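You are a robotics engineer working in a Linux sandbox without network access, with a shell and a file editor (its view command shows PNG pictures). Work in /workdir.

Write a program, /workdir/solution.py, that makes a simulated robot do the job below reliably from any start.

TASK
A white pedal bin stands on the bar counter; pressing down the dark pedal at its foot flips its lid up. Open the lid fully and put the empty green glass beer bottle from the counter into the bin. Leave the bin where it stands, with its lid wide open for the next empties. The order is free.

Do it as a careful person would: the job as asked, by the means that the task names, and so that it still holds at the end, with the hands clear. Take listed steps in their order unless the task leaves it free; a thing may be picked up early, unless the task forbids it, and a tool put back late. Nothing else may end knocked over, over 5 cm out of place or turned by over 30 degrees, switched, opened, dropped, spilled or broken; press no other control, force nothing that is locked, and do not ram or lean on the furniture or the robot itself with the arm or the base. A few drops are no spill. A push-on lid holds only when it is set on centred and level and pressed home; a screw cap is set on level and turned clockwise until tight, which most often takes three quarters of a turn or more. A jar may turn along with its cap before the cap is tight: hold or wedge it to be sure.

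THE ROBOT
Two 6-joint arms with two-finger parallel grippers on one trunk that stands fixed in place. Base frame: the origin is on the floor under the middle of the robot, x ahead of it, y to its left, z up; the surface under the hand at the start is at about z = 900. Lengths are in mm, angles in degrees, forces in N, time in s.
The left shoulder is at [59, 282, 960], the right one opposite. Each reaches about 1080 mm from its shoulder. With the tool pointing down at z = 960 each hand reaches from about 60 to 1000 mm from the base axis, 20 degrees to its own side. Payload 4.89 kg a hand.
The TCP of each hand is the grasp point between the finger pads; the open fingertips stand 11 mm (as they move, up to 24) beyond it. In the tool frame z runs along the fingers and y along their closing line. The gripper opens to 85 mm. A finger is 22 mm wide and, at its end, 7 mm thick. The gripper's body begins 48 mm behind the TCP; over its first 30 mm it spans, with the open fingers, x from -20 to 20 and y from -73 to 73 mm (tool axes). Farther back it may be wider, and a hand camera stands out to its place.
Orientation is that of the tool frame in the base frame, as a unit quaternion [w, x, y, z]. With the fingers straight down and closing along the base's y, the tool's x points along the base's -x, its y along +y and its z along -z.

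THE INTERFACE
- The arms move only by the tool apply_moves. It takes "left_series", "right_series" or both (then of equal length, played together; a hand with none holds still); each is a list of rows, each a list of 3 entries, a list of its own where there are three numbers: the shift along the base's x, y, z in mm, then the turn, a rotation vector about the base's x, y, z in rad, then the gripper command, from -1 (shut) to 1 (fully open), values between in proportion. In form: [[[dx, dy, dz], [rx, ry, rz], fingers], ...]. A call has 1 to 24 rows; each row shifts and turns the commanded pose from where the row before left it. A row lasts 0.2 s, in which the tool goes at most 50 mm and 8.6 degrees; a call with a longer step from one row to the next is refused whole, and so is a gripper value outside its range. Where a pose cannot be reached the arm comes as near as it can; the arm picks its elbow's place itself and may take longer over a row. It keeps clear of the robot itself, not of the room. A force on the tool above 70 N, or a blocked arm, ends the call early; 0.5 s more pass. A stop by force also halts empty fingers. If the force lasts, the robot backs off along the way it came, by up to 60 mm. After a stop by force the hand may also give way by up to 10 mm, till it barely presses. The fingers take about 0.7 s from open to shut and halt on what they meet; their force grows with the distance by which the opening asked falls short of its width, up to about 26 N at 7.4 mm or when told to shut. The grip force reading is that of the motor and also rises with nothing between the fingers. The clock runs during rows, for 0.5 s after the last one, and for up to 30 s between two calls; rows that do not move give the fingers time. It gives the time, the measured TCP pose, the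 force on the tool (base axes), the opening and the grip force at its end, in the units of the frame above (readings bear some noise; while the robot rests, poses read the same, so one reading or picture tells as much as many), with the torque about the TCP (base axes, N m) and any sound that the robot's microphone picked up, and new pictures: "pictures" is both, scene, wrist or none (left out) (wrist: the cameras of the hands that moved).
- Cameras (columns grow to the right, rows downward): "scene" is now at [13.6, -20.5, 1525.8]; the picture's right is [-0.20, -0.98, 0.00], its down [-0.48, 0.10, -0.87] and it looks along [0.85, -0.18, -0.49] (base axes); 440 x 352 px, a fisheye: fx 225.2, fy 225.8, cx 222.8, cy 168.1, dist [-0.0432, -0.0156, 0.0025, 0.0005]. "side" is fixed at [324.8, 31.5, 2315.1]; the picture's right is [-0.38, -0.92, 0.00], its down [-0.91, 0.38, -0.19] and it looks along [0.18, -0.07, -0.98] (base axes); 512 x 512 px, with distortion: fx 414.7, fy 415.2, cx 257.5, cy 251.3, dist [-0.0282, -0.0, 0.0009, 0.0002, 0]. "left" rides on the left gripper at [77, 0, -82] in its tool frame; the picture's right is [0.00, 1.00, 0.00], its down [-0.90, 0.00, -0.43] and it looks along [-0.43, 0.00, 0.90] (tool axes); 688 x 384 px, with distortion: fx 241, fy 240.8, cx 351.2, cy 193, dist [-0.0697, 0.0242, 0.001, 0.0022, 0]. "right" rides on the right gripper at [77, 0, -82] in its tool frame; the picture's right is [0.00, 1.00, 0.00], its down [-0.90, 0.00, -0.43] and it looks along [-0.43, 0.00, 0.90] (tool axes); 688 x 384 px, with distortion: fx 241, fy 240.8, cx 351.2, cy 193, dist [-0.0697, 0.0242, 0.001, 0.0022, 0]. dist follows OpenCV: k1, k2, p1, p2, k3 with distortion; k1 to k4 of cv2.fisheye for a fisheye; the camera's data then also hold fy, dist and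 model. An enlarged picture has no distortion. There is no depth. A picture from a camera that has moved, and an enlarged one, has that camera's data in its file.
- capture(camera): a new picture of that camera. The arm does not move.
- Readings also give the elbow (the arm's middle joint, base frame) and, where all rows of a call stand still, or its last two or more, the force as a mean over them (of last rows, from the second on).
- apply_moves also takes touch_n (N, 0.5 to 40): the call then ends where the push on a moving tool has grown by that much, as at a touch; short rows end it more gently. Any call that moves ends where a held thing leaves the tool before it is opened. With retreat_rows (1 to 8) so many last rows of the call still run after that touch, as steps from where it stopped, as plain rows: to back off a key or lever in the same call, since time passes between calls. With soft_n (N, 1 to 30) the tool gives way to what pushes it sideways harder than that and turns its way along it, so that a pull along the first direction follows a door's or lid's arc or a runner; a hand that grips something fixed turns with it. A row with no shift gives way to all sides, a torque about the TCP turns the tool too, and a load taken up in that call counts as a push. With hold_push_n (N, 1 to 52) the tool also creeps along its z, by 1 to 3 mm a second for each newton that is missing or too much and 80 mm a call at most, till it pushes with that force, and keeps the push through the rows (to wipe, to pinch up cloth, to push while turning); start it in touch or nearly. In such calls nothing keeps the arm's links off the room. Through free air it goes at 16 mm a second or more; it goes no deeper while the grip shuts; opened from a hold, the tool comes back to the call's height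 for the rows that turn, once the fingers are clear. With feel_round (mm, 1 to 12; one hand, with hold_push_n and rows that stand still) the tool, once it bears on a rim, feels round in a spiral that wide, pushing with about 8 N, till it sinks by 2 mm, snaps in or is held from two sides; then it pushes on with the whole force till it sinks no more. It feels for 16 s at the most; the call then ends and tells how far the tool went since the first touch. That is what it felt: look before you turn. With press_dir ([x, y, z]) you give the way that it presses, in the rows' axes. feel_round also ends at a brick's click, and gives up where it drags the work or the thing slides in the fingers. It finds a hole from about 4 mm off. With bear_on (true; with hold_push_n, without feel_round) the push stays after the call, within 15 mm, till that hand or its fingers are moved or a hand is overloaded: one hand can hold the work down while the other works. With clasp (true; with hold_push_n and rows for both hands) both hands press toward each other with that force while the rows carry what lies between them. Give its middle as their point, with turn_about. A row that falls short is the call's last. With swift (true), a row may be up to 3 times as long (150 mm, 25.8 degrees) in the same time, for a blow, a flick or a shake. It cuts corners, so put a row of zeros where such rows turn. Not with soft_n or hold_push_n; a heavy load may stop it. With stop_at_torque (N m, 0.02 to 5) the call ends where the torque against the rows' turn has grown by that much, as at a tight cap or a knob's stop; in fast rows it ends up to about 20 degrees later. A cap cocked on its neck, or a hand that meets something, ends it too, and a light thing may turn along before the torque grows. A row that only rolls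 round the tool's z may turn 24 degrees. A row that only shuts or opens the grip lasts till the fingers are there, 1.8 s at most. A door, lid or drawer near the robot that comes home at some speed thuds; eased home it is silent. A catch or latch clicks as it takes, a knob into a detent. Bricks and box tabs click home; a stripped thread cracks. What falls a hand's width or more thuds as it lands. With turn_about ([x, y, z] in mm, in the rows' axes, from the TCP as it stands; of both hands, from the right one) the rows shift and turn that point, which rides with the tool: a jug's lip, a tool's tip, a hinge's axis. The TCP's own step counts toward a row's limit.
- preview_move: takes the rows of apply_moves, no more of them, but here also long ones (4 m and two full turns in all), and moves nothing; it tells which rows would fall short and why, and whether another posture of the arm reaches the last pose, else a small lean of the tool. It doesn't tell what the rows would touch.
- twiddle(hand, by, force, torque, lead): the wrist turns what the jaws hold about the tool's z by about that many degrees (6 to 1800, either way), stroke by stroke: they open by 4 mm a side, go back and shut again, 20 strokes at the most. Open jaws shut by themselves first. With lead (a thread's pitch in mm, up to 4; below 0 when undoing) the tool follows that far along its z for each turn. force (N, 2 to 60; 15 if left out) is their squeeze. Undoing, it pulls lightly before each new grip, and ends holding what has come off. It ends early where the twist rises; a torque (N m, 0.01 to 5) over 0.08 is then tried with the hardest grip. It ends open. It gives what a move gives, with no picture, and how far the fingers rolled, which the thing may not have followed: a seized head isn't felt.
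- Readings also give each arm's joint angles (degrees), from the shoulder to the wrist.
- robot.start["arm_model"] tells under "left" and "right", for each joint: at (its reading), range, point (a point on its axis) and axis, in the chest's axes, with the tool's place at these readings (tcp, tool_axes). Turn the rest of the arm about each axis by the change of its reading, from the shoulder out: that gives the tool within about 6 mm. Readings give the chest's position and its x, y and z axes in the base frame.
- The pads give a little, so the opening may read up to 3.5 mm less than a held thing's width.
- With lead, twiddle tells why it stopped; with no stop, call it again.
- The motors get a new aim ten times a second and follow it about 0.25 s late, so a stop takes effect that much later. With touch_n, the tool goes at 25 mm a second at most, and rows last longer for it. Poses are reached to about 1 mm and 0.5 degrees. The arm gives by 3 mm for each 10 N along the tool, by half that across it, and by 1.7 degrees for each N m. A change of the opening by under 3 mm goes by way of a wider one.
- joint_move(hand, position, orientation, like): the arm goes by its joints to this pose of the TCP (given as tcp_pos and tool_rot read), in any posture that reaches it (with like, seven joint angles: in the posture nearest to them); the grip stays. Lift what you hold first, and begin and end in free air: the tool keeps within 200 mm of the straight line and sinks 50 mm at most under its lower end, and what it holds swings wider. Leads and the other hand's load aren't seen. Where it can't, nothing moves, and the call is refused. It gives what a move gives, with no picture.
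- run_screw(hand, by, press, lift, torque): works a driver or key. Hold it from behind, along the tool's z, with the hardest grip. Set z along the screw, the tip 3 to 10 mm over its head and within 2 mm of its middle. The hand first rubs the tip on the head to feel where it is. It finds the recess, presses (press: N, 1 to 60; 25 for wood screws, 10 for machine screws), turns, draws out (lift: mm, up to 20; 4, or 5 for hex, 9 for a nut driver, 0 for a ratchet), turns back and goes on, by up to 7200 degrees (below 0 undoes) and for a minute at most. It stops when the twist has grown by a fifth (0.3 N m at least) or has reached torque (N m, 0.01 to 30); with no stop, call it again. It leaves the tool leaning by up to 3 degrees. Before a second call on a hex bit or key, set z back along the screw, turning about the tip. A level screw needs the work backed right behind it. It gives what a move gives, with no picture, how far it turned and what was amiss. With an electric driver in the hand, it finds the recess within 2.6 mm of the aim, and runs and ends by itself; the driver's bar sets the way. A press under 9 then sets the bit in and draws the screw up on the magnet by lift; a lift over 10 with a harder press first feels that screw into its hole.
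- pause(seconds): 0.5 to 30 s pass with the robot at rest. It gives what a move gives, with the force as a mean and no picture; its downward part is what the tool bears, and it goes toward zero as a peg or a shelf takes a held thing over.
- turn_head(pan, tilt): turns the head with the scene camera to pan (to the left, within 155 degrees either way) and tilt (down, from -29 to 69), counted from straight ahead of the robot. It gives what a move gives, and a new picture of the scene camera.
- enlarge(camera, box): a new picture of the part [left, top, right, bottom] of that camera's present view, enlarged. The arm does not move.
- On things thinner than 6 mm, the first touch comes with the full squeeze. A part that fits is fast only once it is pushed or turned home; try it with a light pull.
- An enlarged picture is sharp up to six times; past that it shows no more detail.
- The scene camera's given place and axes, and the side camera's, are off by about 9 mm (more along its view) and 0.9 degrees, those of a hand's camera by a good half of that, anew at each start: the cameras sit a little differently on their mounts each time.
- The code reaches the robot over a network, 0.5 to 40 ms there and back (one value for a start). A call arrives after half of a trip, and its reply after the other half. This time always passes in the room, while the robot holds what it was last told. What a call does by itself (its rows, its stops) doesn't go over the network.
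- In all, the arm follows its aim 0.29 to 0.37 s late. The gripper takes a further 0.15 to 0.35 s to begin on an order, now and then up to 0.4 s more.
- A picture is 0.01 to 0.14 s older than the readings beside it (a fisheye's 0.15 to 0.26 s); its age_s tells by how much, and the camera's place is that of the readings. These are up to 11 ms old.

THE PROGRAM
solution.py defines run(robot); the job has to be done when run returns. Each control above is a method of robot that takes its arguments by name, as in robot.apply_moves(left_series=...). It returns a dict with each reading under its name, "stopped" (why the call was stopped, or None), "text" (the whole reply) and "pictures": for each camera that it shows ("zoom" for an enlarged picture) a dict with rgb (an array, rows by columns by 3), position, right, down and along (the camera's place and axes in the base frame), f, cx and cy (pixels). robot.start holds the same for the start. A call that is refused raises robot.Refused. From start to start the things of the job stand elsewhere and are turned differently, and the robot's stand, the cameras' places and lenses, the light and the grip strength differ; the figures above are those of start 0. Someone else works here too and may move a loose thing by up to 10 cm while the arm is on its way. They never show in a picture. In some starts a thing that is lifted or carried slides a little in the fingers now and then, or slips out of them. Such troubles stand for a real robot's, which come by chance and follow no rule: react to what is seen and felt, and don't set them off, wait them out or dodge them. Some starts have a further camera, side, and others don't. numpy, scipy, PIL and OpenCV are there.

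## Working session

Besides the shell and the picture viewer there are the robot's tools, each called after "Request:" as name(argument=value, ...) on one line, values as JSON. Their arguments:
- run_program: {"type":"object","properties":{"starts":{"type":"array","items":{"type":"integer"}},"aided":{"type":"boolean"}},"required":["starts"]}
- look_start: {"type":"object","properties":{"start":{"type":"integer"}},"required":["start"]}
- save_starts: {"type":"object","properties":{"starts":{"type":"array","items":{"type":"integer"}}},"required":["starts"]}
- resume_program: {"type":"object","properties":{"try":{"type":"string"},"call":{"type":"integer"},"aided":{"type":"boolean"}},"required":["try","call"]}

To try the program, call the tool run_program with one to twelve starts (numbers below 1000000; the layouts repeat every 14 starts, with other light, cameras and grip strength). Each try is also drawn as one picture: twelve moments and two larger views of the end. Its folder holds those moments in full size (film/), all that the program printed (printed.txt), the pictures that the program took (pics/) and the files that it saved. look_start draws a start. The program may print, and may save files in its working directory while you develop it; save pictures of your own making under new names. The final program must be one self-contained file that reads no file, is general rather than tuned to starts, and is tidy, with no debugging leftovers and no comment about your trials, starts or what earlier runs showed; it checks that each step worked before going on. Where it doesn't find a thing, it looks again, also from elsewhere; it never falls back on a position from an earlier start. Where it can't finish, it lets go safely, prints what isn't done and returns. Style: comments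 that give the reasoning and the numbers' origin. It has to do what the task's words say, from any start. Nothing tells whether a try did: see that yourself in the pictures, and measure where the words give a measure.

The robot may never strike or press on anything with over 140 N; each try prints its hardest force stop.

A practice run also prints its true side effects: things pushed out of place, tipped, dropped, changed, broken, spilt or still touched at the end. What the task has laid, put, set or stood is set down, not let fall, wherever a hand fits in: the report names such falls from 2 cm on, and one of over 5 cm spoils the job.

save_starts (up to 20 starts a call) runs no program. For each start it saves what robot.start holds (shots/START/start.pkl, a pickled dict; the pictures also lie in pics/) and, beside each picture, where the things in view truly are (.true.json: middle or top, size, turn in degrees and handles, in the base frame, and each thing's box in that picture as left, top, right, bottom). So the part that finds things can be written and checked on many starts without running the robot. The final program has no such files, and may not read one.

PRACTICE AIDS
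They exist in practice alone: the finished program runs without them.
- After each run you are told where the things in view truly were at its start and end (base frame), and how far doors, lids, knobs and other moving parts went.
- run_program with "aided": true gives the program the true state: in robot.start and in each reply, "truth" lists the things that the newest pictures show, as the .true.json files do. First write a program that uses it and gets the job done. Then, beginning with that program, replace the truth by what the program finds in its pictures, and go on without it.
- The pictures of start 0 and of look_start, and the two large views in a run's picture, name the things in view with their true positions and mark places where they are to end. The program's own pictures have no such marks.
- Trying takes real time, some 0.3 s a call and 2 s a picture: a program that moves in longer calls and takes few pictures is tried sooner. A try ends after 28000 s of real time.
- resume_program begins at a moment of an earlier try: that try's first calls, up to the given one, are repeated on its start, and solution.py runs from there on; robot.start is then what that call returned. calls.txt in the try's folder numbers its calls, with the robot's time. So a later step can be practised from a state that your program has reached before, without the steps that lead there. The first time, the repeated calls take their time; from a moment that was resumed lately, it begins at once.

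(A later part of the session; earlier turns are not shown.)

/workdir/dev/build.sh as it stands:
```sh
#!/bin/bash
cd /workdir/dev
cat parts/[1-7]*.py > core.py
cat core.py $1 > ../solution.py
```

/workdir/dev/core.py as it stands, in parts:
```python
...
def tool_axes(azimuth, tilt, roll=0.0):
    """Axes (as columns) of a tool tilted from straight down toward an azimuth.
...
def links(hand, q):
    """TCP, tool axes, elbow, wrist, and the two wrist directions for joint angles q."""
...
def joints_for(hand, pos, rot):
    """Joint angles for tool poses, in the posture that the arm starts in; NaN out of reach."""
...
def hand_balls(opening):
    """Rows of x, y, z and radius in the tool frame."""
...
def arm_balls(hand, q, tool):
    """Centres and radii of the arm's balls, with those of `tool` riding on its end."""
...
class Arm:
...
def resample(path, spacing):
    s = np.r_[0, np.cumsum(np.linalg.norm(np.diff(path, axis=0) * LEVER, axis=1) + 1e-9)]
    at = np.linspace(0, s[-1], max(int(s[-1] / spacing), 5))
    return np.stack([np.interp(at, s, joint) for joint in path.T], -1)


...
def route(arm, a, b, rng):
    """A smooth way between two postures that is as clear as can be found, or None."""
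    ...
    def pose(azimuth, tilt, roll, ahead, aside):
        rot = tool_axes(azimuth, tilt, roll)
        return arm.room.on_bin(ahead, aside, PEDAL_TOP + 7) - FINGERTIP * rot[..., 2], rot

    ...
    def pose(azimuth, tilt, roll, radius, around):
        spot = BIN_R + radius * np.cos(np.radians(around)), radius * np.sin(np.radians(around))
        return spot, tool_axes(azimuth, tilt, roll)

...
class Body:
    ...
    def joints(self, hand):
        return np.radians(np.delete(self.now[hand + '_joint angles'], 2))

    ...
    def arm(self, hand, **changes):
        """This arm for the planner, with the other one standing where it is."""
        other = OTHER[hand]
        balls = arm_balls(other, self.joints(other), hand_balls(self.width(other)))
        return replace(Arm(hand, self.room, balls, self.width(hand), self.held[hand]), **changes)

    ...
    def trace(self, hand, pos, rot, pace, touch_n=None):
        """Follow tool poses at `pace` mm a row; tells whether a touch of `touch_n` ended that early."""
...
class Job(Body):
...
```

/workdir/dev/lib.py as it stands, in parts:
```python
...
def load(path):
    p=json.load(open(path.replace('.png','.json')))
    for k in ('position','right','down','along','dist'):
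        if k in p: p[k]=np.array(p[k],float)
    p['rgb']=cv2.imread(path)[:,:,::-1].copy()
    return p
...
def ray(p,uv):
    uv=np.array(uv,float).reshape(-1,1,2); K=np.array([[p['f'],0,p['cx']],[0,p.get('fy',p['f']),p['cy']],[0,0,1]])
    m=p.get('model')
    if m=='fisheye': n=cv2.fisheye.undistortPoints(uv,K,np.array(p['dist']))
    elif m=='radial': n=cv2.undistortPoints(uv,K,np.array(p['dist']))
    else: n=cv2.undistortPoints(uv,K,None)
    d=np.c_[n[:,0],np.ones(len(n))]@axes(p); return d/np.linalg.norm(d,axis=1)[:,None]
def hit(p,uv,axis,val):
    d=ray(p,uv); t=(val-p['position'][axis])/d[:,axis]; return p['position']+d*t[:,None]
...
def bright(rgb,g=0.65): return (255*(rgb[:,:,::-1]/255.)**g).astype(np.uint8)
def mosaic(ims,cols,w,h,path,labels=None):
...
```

View /workdir/runs/008_start5/film.png

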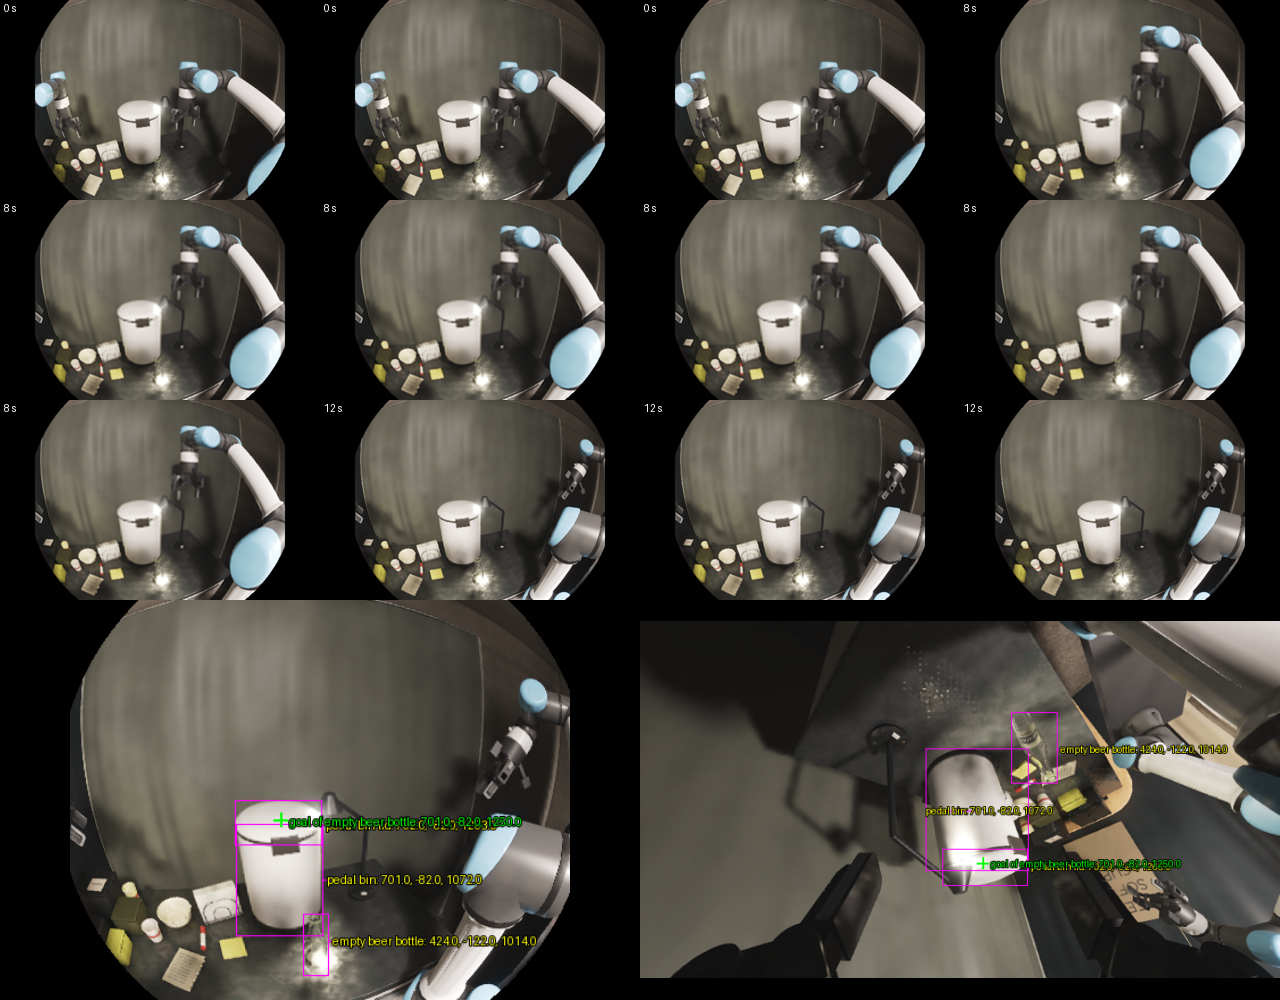

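View /workdir/runs/008_start2/film.png

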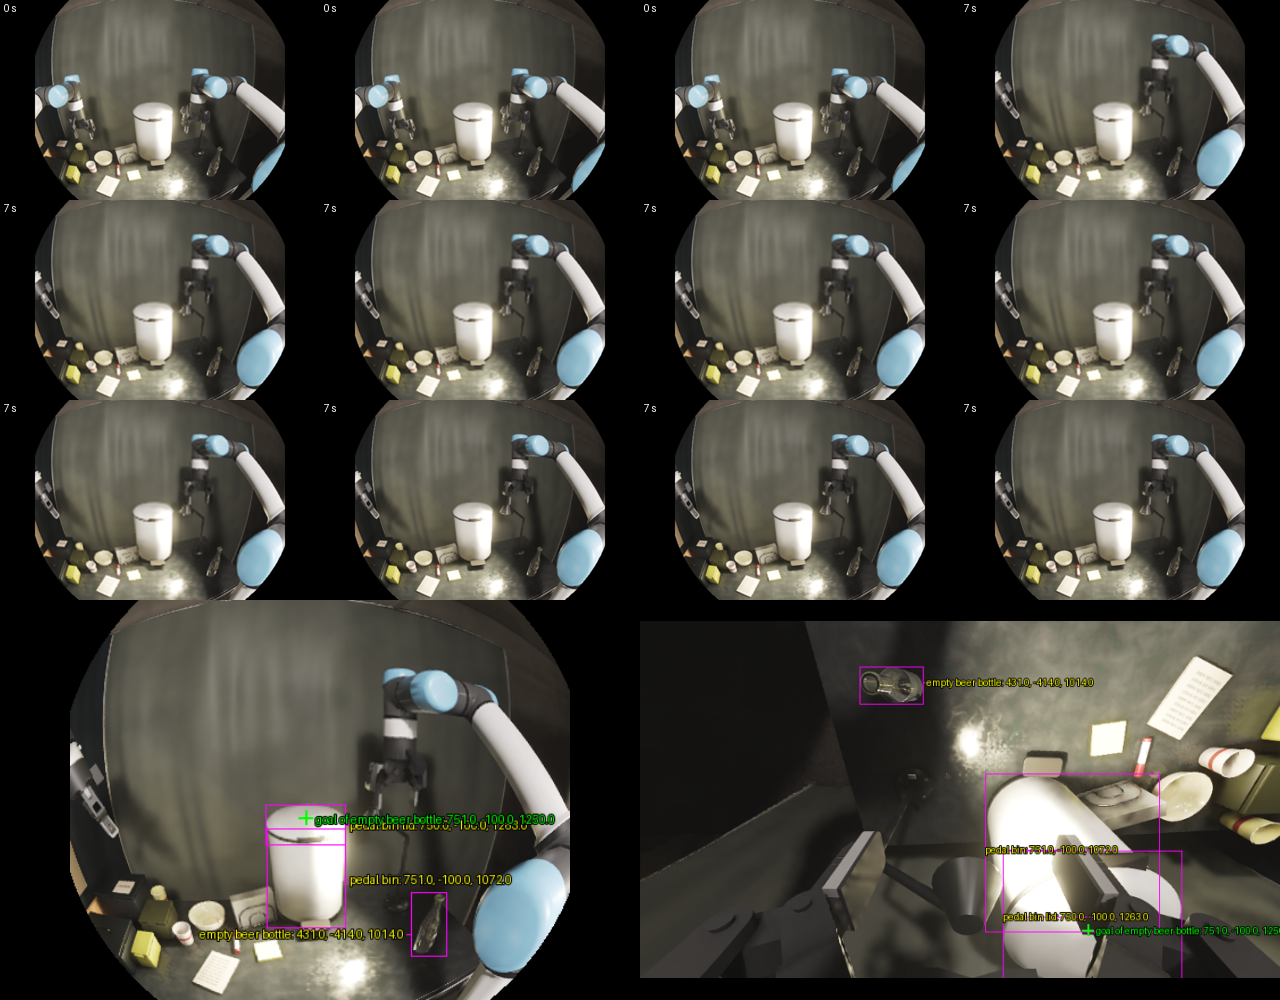

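```bash
cd /workdir/dev; ls ../runs/002_start13/pics | tr '\n' ' '; cat > ../solution.py <<'EOF'
def run(robot):
    for pan, tilt in ((-150,0),(-100,-10),(-60,-10),(-80,35),(0,-25),(60,-10),(100,-10),(70,35),(150,0)):
        robot.turn_head(pan=pan, tilt=tilt)
        robot.enlarge(camera='scene', box=[70,20,370,320])
EOF
```

```text
000_left.json 000_left.png 000_right.json 000_right.png 000_scene.json 000_scene.png 000_side.json 000_side.png 001_scene.json 001_scene.png 002_zoom.json 002_zoom.png 003_zoom.json 003_zoom.png 004_zoom.json 004_zoom.png 005_zoom.json 005_zoom.png 006_zoom.json 006_zoom.png 008_left.json 008_left.png 008_scene.json 008_scene.png 009_zoom.json 009_zoom.png 
```

Request:
run_program(starts=[5], aided=true)

```text
start 5: the program ran to its end; ended at 16 s after 18 calls; force stops 0; side effects: none; picture: runs/009_start5/film.png
truly, at the start (base frame, mm): pedal bin lid middle [702.0, -82.0, 1263.0], turned to -0.0 degrees (shut 0.0, open 94.0); empty beer bottle middle [424.0, -122.0, 1014.0], turned 151.0 degrees; pedal bin middle [701.0, -82.0, 1072.0], turned 93.0 degrees; paper cup middle [571.0, 402.0, 933.0], turned -90.0 degrees; order pad middle [441.0, 277.0, 904.0], turned -110.0 degrees; marker pen middle [578.0, 216.0, 909.0], turned 5.0 degrees; cream bowl middle [668.0, 326.0, 928.0], turned -90.0 degrees; paper napkins middle [696.0, 155.0, 966.0], turned -70.0 degrees; yellow token tin lid middle [466.0, 529.0, 969.0], turned to -0.0 degrees (shut 0.0, open 95.0); olive money case lid middle [627.0, 521.0, 979.0], turned to -0.0 degrees (shut 0.0, open 95.0); sticky notes middle [533.0, 114.0, 905.0], turned -80.0 degrees; bar lamp switch middle [690.0, -371.0, 919.0], turned to 10.0 degrees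 (shut -10.0, open 10.0); napkin holder middle [696.0, 155.0, 947.0], turned -70.0 degrees; yellow token tin middle [467.0, 529.0, 930.0], turned -86.0 degrees; olive money case middle [628.0, 521.0, 935.0], turned -86.0 degrees
truly, at the end (base frame, mm): pedal bin lid middle [702.0, -82.0, 1263.0], turned to -0.0 degrees (shut 0.0, open 94.0); empty beer bottle middle [424.0, -122.0, 1014.0], turned 151.0 degrees; pedal bin middle [701.0, -82.0, 1072.0], turned 93.0 degrees; paper cup middle [571.0, 402.0, 933.0], turned -90.0 degrees; order pad middle [441.0, 277.0, 904.0], turned -110.0 degrees; marker pen middle [578.0, 216.0, 909.0], turned 5.0 degrees; cream bowl middle [668.0, 326.0, 928.0], turned -90.0 degrees; paper napkins middle [696.0, 155.0, 966.0], turned -70.0 degrees; yellow token tin lid middle [466.0, 529.0, 969.0], turned to -0.0 degrees (shut 0.0, open 95.0); olive money case lid middle [627.0, 521.0, 979.0], turned to -0.0 degrees (shut 0.0, open 95.0); sticky notes middle [533.0, 114.0, 905.0], turned -80.0 degrees; bar lamp switch middle [690.0, -371.0, 919.0], turned to 10.0 degrees (shut -10.0, open 10.0); napkin holder middle [696.0, 155.0, 947.0], turned -70.0 degrees; yellow token tin middle [467.0, 529.0, 930.0], turned -86.0 degrees; olive money case middle [628.0, 521.0, 935.0], turned -86.0 degrees
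truly, parts that move: pedal bin lid turns from 0 (shut) to 94 (open) degrees: -0 at the start, -0 to -0 on the way, -0 at the end; yellow token tin lid turns from 0 (shut) to 95 (open) degrees: -0 at the start, -0 to -0 on the way, -0 at the end; olive money case lid turns from 0 (shut) to 95 (open) degrees: -0 at the start, -0 to -0 on the way, -0 at the end; bar lamp switch turns from -10 (shut) to 10 (open) degrees: 10 at the start, 10 to 10 on the way, 10 at the end
```

View /workdir/dev/side.png

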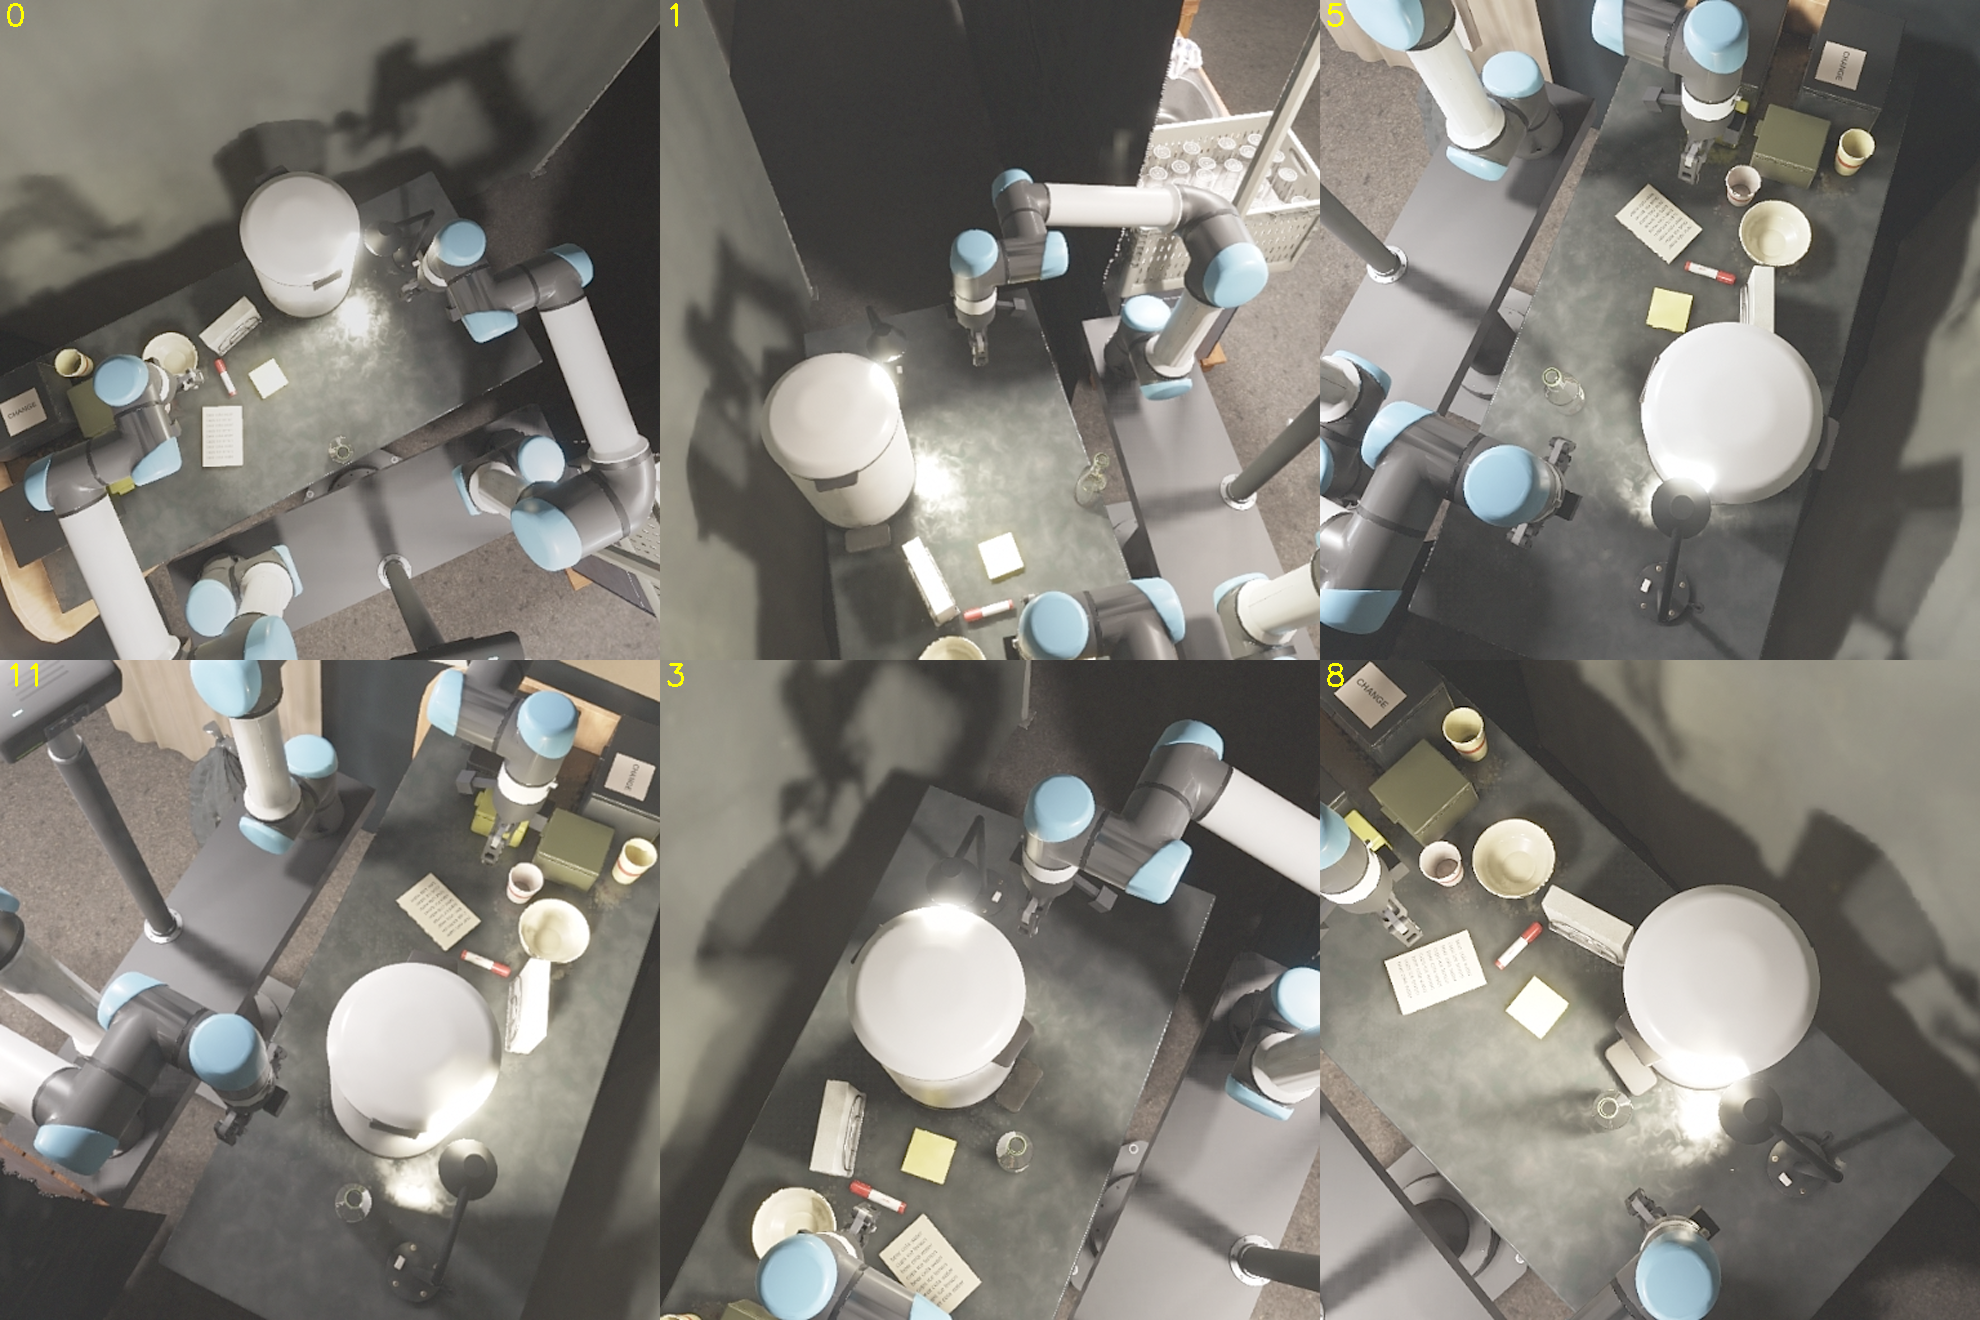

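```bash
cd /workdir/dev; python3 -c "
from lib import *
fs=sorted(glob.glob('../runs/009_start5/pics/*_scene.png'))[1:]
print(fs)
mosaic([bright(load(f)['rgb'],0.55) for f in fs],3,660,528,'m.png',[f[-13:-10]+' '+str(np.round(load(f)['along'],2)) for f in fs])
"
```

```text
['../runs/009_start5/pics/001_scene.png', '../runs/009_start5/pics/003_scene.png', '../runs/009_start5/pics/005_scene.png', '../runs/009_start5/pics/007_scene.png', '../runs/009_start5/pics/009_scene.png', '../runs/009_start5/pics/011_scene.png', '../runs/009_start5/pics/013_scene.png', '../runs/009_start5/pics/015_scene.png', '../runs/009_start5/pics/017_scene.png']
```

View /workdir/dev/m.png

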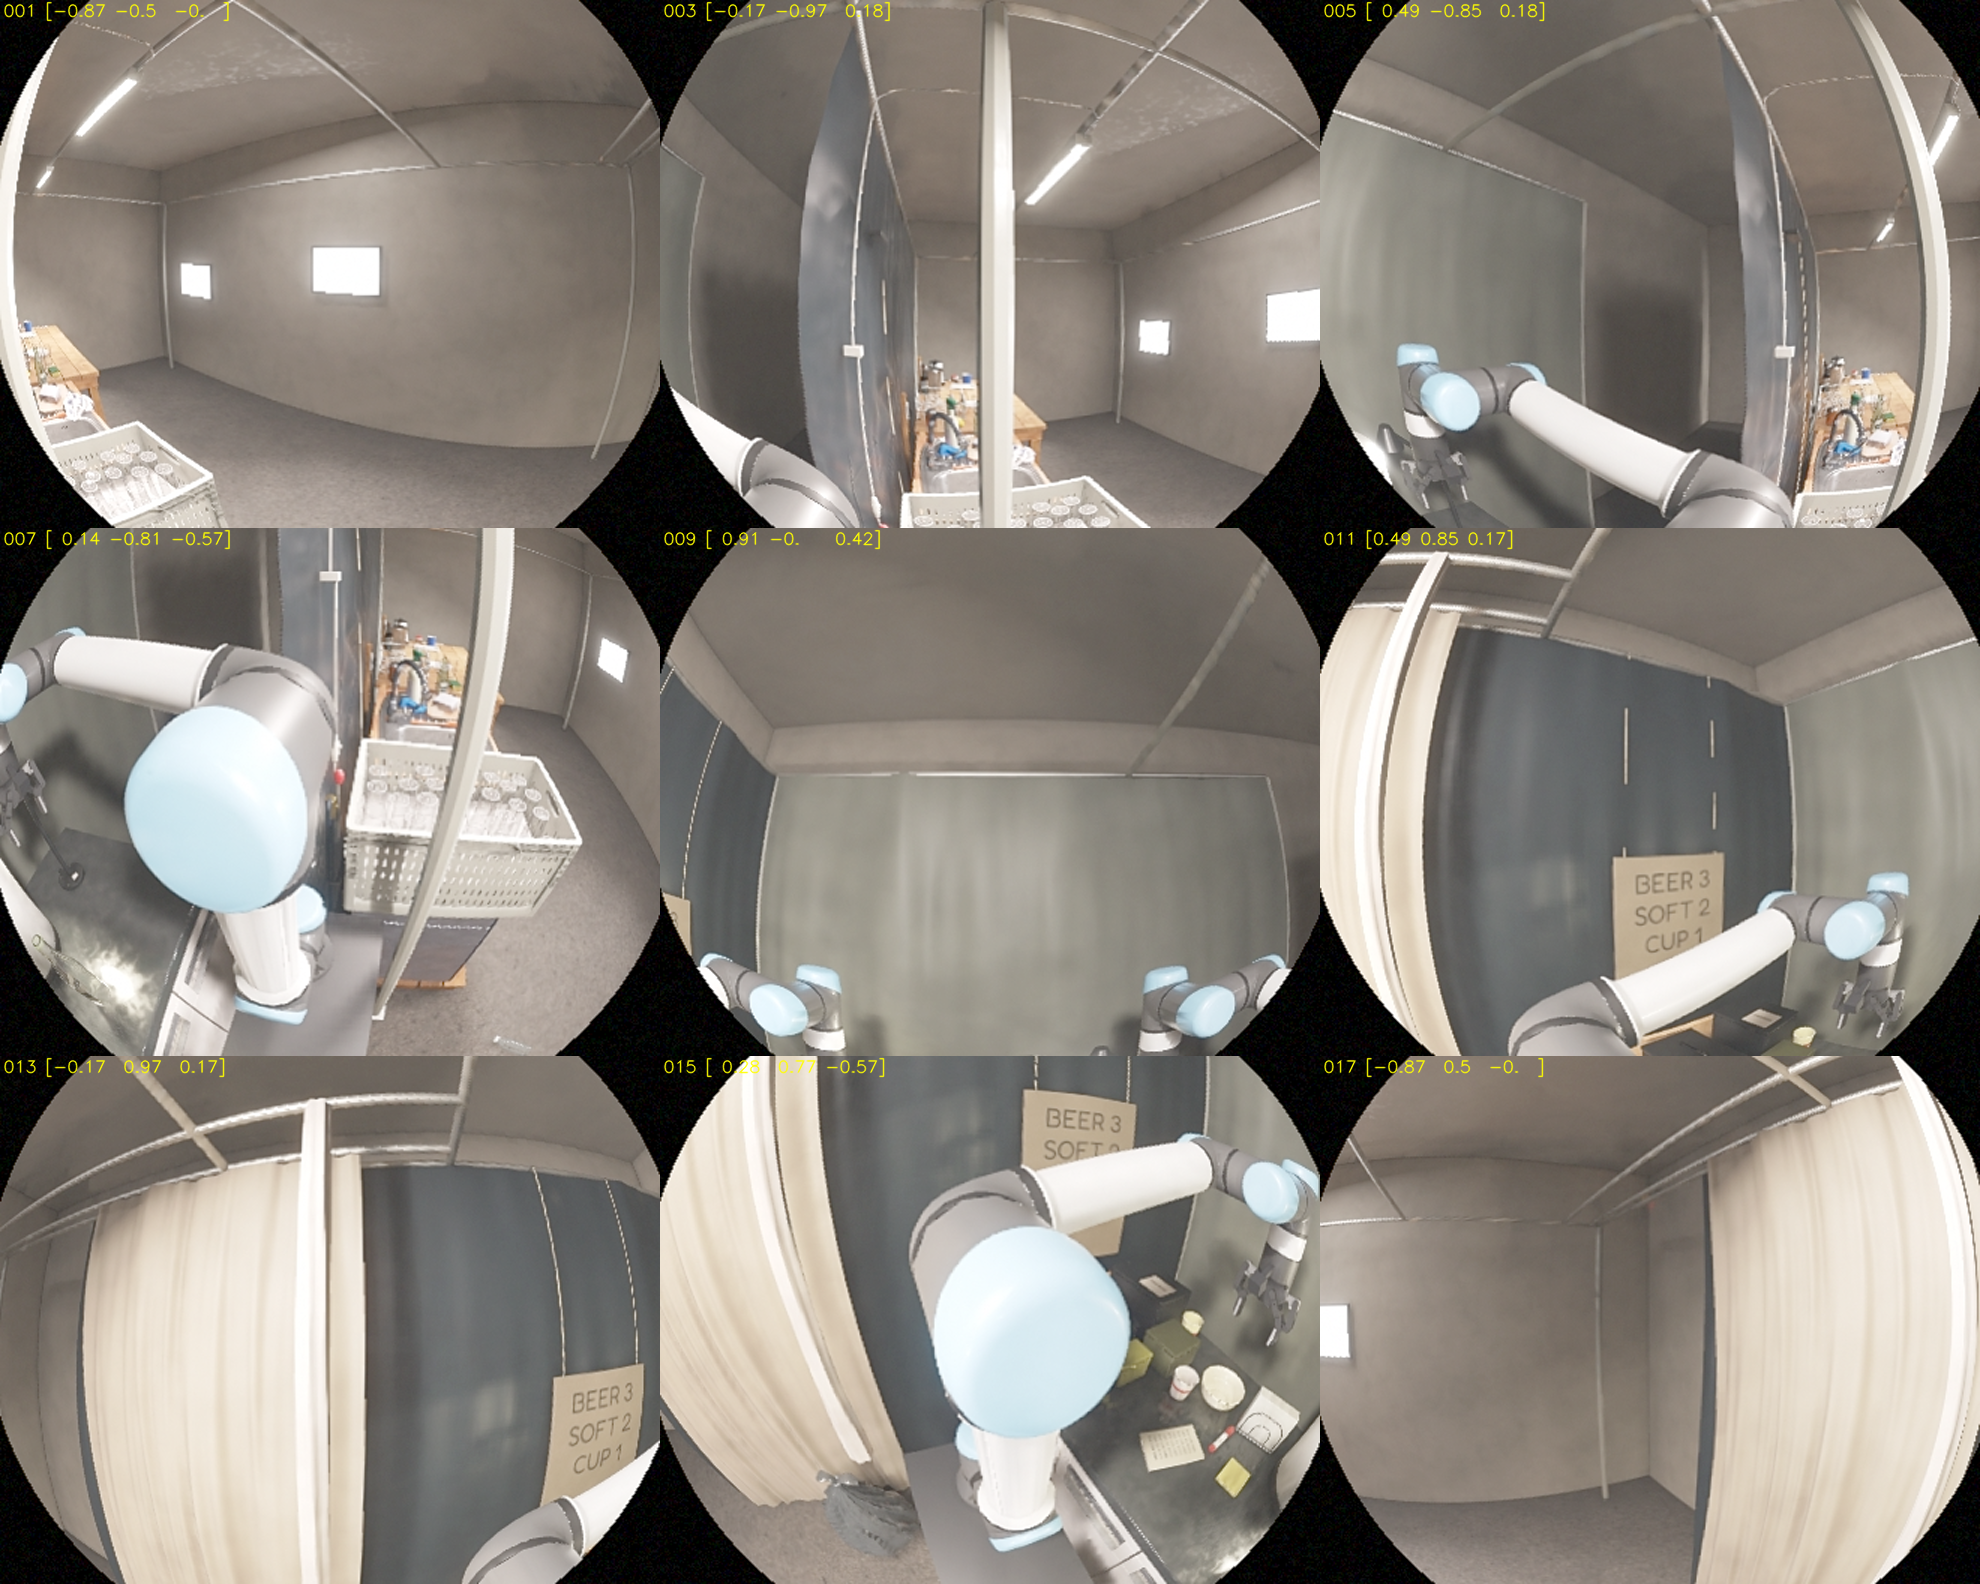

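```bash
cd /workdir/dev; cat > ../solution.py <<'EOF'
def run(robot):
    s=robot.start
    print({k:v for k,v in s.items() if 'joint' in k or 'tcp' in k or 'elbow' in k or 'force' in k or k=='stopped'})
    for pan, tilt in ((-95,15),(95,15)):
        robot.turn_head(pan=pan, tilt=tilt)
EOF
python3 -c "
from lib import *
P=lambda n: load('../runs/009_start5/pics/%03d_scene.png'%n)
print('right post foot',hit(P(7),[(252,325)],2,0), P(7)['position'])
print('left post foot',hit(P(15),[(133,268)],2,0), P(15)['position'])
print('curtain foot',hit(P(15),[(60,297),(150,280),(165,262)],2,0))
for n,uv in ((3,(224,150)),(3,(93,200)),(3,(128,230)),(3,(170,200)),(13,(209,230)),(13,(243,230))):
  r=ray(P(n),uv)[0]; print(n,uv,P(n)['position'],np.degrees(np.arctan2(r[1],r[0])).round(1))
"; ls ../shots/*/pics/*side.png
```

```text
right post foot [[-191.79876159 -500.73949858    0.        ]] [ -68.8  -97.  1516.6]
left post foot [[-446.2873243  1083.97652148    0.        ]] [ -52.5   92.7 1516.6]
curtain foot [[-1180.37183923   866.44579097     0.        ]
 [ -323.58497859   945.70215015     0.        ]
 [ -175.44807265  1082.61792205     0.        ]]
3 (224, 150) [-103.   -95.3 1597.6] -100.4
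3 (93, 200) [-103.   -95.3 1597.6] -66.6
3 (128, 230) [-103.   -95.3 1597.6] -75.9
3 (170, 200) [-103.   -95.3 1597.6] -86.7
13 (209, 230) [-102.9   95.4 1597.5] 103.5
13 (243, 230) [-102.9   95.4 1597.5] 94.9
../shots/0/pics/000_side.png
../shots/1/pics/000_side.png
../shots/10/pics/000_side.png
../shots/11/pics/000_side.png
../shots/12/pics/000_side.png
../shots/13/pics/000_side.png
../shots/14/pics/000_side.png
../shots/15/pics/000_side.png
../shots/16/pics/000_side.png
../shots/17/pics/000_side.png
../shots/18/pics/000_side.png
../shots/19/pics/000_side.png
../shots/2/pics/000_side.png
../shots/3/pics/000_side.png
../shots/4/pics/000_side.png
../shots/5/pics/000_side.png
../shots/6/pics/000_side.png
../shots/7/pics/000_side.png
../shots/8/pics/000_side.png
../shots/9/pics/000_side.png
```

Request:
resume_program(try="008_start2", call=3, aided=true)

```text
start 2: the program ran to its end; ended at 12 s after 2 calls; force stops 0; side effects: none; picture: runs/010_start2/film.png
truly, at the start (base frame, mm): pedal bin lid middle [750.0, -100.0, 1263.0], turned to -0.0 degrees (shut 0.0, open 94.0); empty beer bottle middle [431.0, -414.0, 1014.0], turned -37.0 degrees; pedal bin middle [751.0, -100.0, 1072.0], turned -90.0 degrees; paper cup middle [572.0, 352.0, 933.0], turned -90.0 degrees; yellow token tin lid middle [467.0, 479.0, 969.0], turned to -0.0 degrees (shut 0.0, open 95.0); olive money case lid middle [628.0, 471.0, 979.0], turned to -0.0 degrees (shut 0.0, open 95.0); order pad middle [442.0, 227.0, 904.0], turned -110.0 degrees; cream bowl middle [668.0, 276.0, 928.0], turned -90.0 degrees; marker pen middle [578.0, 166.0, 909.0], turned 5.0 degrees; pedal middle [601.0, -100.0, 939.0], turned to -0.0 degrees (shut 0.0, open 6.0);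 bar lamp switch middle [640.0, -421.0, 919.0], turned to 10.0 degrees (shut -10.0, open 10.0); paper napkins middle [688.0, 100.0, 966.0], turned -70.0 degrees; yellow token tin middle [468.0, 479.0, 930.0], turned -86.0 degrees; olive money case middle [629.0, 471.0, 935.0], turned -86.0 degrees; sticky notes middle [534.0, 64.0, 905.0], turned -80.0 degrees; napkin holder middle [688.0, 100.0, 947.0], turned -70.0 degrees
truly, at the end (base frame, mm): pedal bin lid middle [750.0, -100.0, 1263.0], turned to -0.0 degrees (shut 0.0, open 94.0); empty beer bottle middle [431.0, -414.0, 1014.0], turned -37.0 degrees; pedal bin middle [751.0, -100.0, 1072.0], turned -90.0 degrees
truly, parts that move: pedal bin lid turns from 0 (shut) to 94 (open) degrees: -0 at the start, -0 to -0 on the way, -0 at the end; yellow token tin lid turns from 0 (shut) to 95 (open) degrees: -0 at the start, -0 to -0 on the way, -0 at the end; olive money case lid turns from 0 (shut) to 95 (open) degrees: -0 at the start, -0 to -0 on the way, -0 at the end; pedal turns from 0 (shut) to 6 (open) degrees: -0 at the start, -0 to -0 on the way, -0 at the end; bar lamp switch turns from -10 (shut) to 10 (open) degrees: 10 at the start, 10 to 10 on the way, 10 at the end
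{'stopped': 'stopped in row 11 (left hand): the arm was blocked; the commanded pose is now the measured one', 'left_tcp_pos': [396.1, 334.2, 1397.1], 'left_force': [0.4, -0.8, -0.2], 'left_finger_force': 0.0, 'left_joint angles': [-31.9, -18.0, 0.0, 67.4, 42.5, 61.1, -73.3], 'left_elbow': [-48.2, 346.2, 1359.6], 'right_tcp_pos': [511.9, -282.0, 1379.0], 'right_force': [0.2, 0.1, 1.7], 'right_finger_force': 0.0, 'right_joint angles': [0.5, 5.7, 0.0, 46.9, 52.6, 90.0, 0.5], 'right_elbow': [101.1, -412.8, 1382.8], "left joints allow a turn about the tool's z of": [100.0, -250.0]}
```

Request:
resume_program(try="008_start5", call=5, aided=true)

```text
start 5: the program ran to its end; ended at 17 s after 2 calls; force stops 0; side effects: none; picture: runs/011_start5/film.png
truly, at the start (base frame, mm): pedal bin lid middle [702.0, -82.0, 1263.0], turned to -0.0 degrees (shut 0.0, open 94.0); empty beer bottle middle [424.0, -122.0, 1014.0], turned 151.0 degrees; pedal bin middle [701.0, -82.0, 1072.0], turned 93.0 degrees; paper cup middle [571.0, 402.0, 933.0], turned -90.0 degrees; order pad middle [441.0, 277.0, 904.0], turned -110.0 degrees; marker pen middle [578.0, 216.0, 909.0], turned 5.0 degrees; cream bowl middle [668.0, 326.0, 928.0], turned -90.0 degrees; paper napkins middle [696.0, 155.0, 966.0], turned -70.0 degrees; yellow token tin lid middle [466.0, 529.0, 969.0], turned to -0.0 degrees (shut 0.0, open 95.0); olive money case lid middle [627.0, 521.0, 979.0], turned to -0.0 degrees (shut 0.0, open 95.0); sticky notes middle [533.0, 114.0, 905.0], turned -80.0 degrees; bar lamp switch middle [690.0, -371.0, 919.0], turned to 10.0 degrees (shut -10.0, open 10.0); napkin holder middle [696.0, 155.0, 947.0], turned -70.0 degrees; yellow token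 tin middle [467.0, 529.0, 930.0], turned -86.0 degrees; olive money case middle [628.0, 521.0, 935.0], turned -86.0 degrees
truly, at the end (base frame, mm): pedal bin lid middle [702.0, -82.0, 1263.0], turned to -0.0 degrees (shut 0.0, open 94.0); empty beer bottle middle [424.0, -122.0, 1014.0], turned 151.0 degrees; pedal bin middle [701.0, -82.0, 1072.0], turned 93.0 degrees
truly, parts that move: pedal bin lid turns from 0 (shut) to 94 (open) degrees: -0 at the start, -0 to -0 on the way, -0 at the end; yellow token tin lid turns from 0 (shut) to 95 (open) degrees: -0 at the start, -0 to -0 on the way, -0 at the end; olive money case lid turns from 0 (shut) to 95 (open) degrees: -0 at the start, -0 to -0 on the way, -0 at the end; bar lamp switch turns from -10 (shut) to 10 (open) degrees: 10 at the start, 10 to 10 on the way, 10 at the end
{'stopped': 'stopped in row 13 (right hand): the arm was blocked (forearm on something outside); the commanded pose is now the measured one', 'left_tcp_pos': [377.9, 328.3, 1401.7], 'left_force': [0.0, -1.0, -0.3], 'left_finger_force': 0.0, 'left_joint angles': [-46.2, -28.3, 0.0, 75.8, 37.4, 49.0, -104.8], 'left_elbow': [-72.8, 268.5, 1335.6], 'right_tcp_pos': [419.6, -553.1, 1388.4], 'right_force': [-0.9, 0.2, -0.5], 'right_finger_force': 0.0, 'right_joint angles': [-59.8, -2.5, 0.0, 54.5, 28.3, 62.9, -113.0], 'right_elbow': [58.9, -400.4, 1385.2], "right joints allow a turn about the tool's z of": [280.0, -60.0]}
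```

```bash
cd /workdir/dev; python3 -c "
from core import *
from lib import *
np.set_printoptions(suppress=True)
for hand,q in (('left',[-31.9,-18,67.4,42.5,61.1,-73.3]),('left',[-46.2,-28.3,75.8,37.4,49,-104.8]),('right',[-59.8,-2.5,54.5,28.3,62.9,-113])):
  c,r=arm_balls(hand,np.radians(q),hand_balls(85)); print(hand); print(np.c_[c,r][:17].round())
fs=['../runs/010_start2/pics/'+f for f in sorted(__import__('os').listdir('../runs/010_start2/pics')) if f.endswith('png')]+['../runs/011_start5/pics/'+f for f in sorted(__import__('os').listdir('../runs/011_start5/pics')) if f.endswith('png')]
print(fs); fs=[f for f in fs if 'scene' in f and '000' not in f]
mosaic([bright(load(f)['rgb'],0.55) for f in fs],2,880,704,'m.png',[f[8:] for f in fs])
"
```

```text
left
[[  88.  275. 1122.   56.]
 [  55.  254. 1243.   56.]
 [ -41.  334. 1364.   64.]
 [  -7.  278. 1364.   64.]
 [  28.  223. 1364.   64.]
 [   3.  376. 1415.   52.]
 [  43.  401. 1456.   46.]
 [  79.  423. 1492.   46.]
 [ 111.  444. 1525.   45.]
 [ 144.  464. 1558.   44.]
 [ 175.  483. 1589.   44.]
 [ 196.  516. 1619.   43.]
 [ 220.  478. 1619.   43.]
 [ 246.  436. 1619.   43.]
 [ 259.  381. 1621.   43.]
 [ 291.  401. 1617.   43.]
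 [ 325.  422. 1612.   43.]]
left
[[ 104.  266. 1110.   56.]
 [  62.  223. 1222.   56.]
 [ -65.  261. 1334.   64.]
 [ -18.  216. 1334.   64.]
 [  29.  171. 1334.   64.]
 [ -34.  311. 1387.   52.]
 [  -2.  345. 1430.   46.]
 [  26.  374. 1467.   46.]
 [  52.  401. 1501.   45.]
 [  78.  428. 1535.   44.]
 [ 102.  453. 1567.   44.]
 [ 113.  490. 1599.   43.]
 [ 146.  459. 1599.   43.]
 [ 182.  424. 1599.   43.]
 [ 208.  375. 1602.   43.]
 [ 234.  402. 1596.   43.]
 [ 261.  430. 1589.   43.]]
right
[[ 176. -344. 1130.   56.]
 [ 173. -339. 1257.   56.]
 [  68. -394. 1385.   64.]
 [ 124. -361. 1385.   64.]
 [ 180. -329. 1385.   64.]
 [  88. -454. 1433.   52.]
 [ 113. -497. 1471.   46.]
 [ 134. -534. 1505.   46.]
 [ 155. -569. 1537.   45.]
 [ 175. -603. 1568.   44.]
 [ 193. -635. 1597.   44.]
 [ 197. -676. 1626.   43.]
 [ 236. -653. 1626.   43.]
 [ 280. -628. 1626.   43.]
 [ 317. -587. 1633.   43.]
 [ 335. -617. 1618.   43.]
 [ 353. -649. 1602.   43.]]
['../runs/010_start2/pics/005_scene.png', '../runs/010_start2/pics/006_scene.png', '../runs/011_start5/pics/007_scene.png', '../runs/011_start5/pics/008_scene.png']
```

View /workdir/dev/m.png

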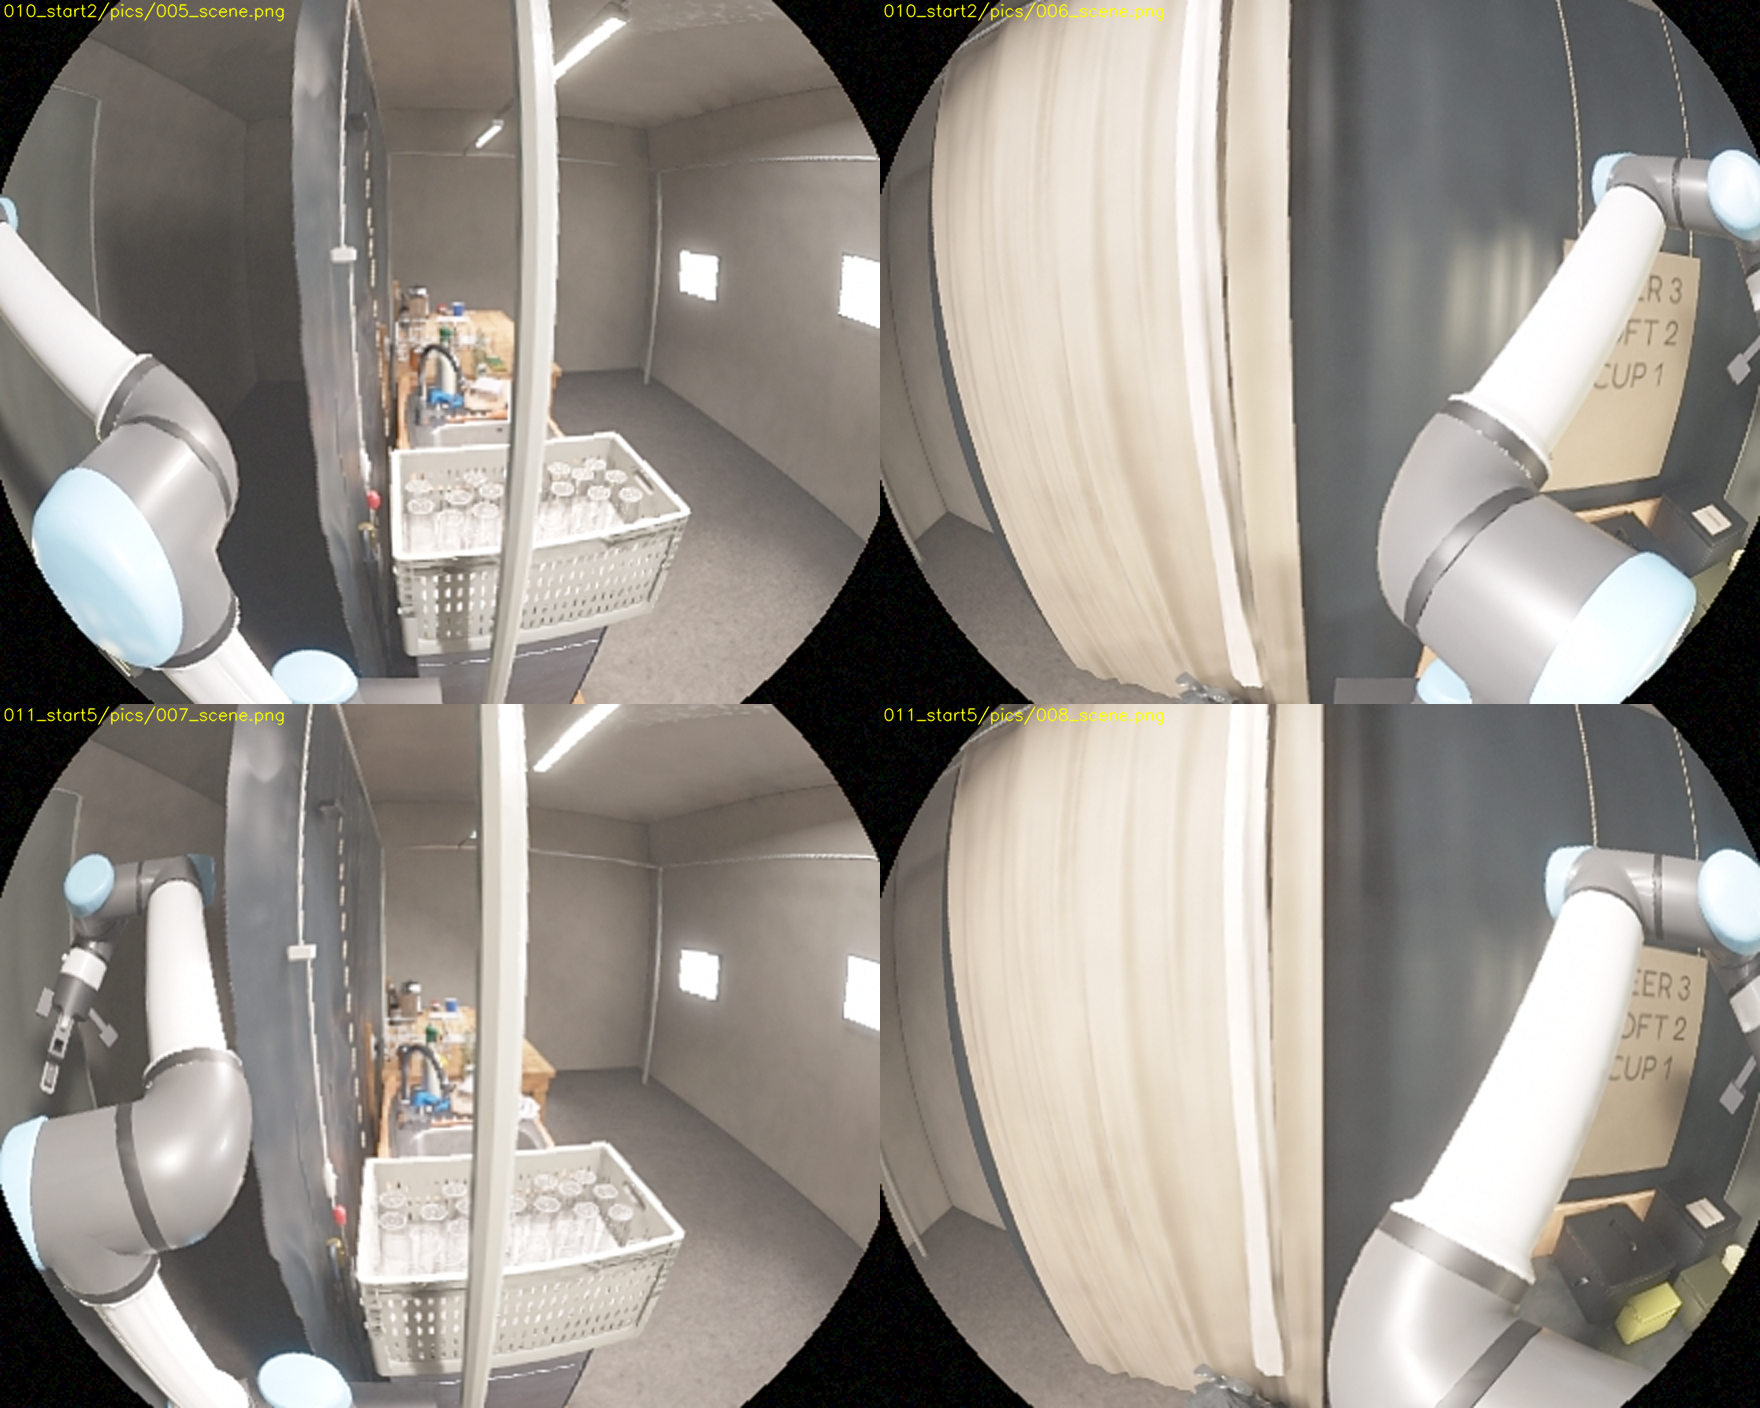

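```bash
cd /workdir/dev; cat > exp3.py <<'EOF'

def run(robot):
    job = Job(robot)
    orig = job.call
    def call(control, **args):
        if control == 'apply_moves':
            a = {k: v for k, v in args.items() if 'series' in k}
            rows = list(a.values())[0]
            print(len(rows), np.linalg.norm(rows[5][0]).round(1), np.degrees(np.linalg.norm(rows[5][1])).round(1), robot.preview_move(**a)['text'][:300])
        t = job.now['time_s']; r = orig(control, **args)
        print('   ', r['stopped'], round(r['time_s'] - t, 1), r['left_joint angles'])
        return r
    job.call = call
    p0, r0 = job.pose('left')
    for pace in (40, 30, 20, 40):
        for goal in ((np.array([380, 330, 1400.]), tool_axes(-55, 42)), (p0, r0)):
            path = route(job.arm('left'), job.joints('left'), joints_for('left', *goal), job.rng)
            try:
                job.trace('left', *links('left', resample(path, 6))[:2], pace)
            except Stuck as e:
                print('STUCK', pace)
EOF
./build.sh exp3.py
```

```text
(no output)
```

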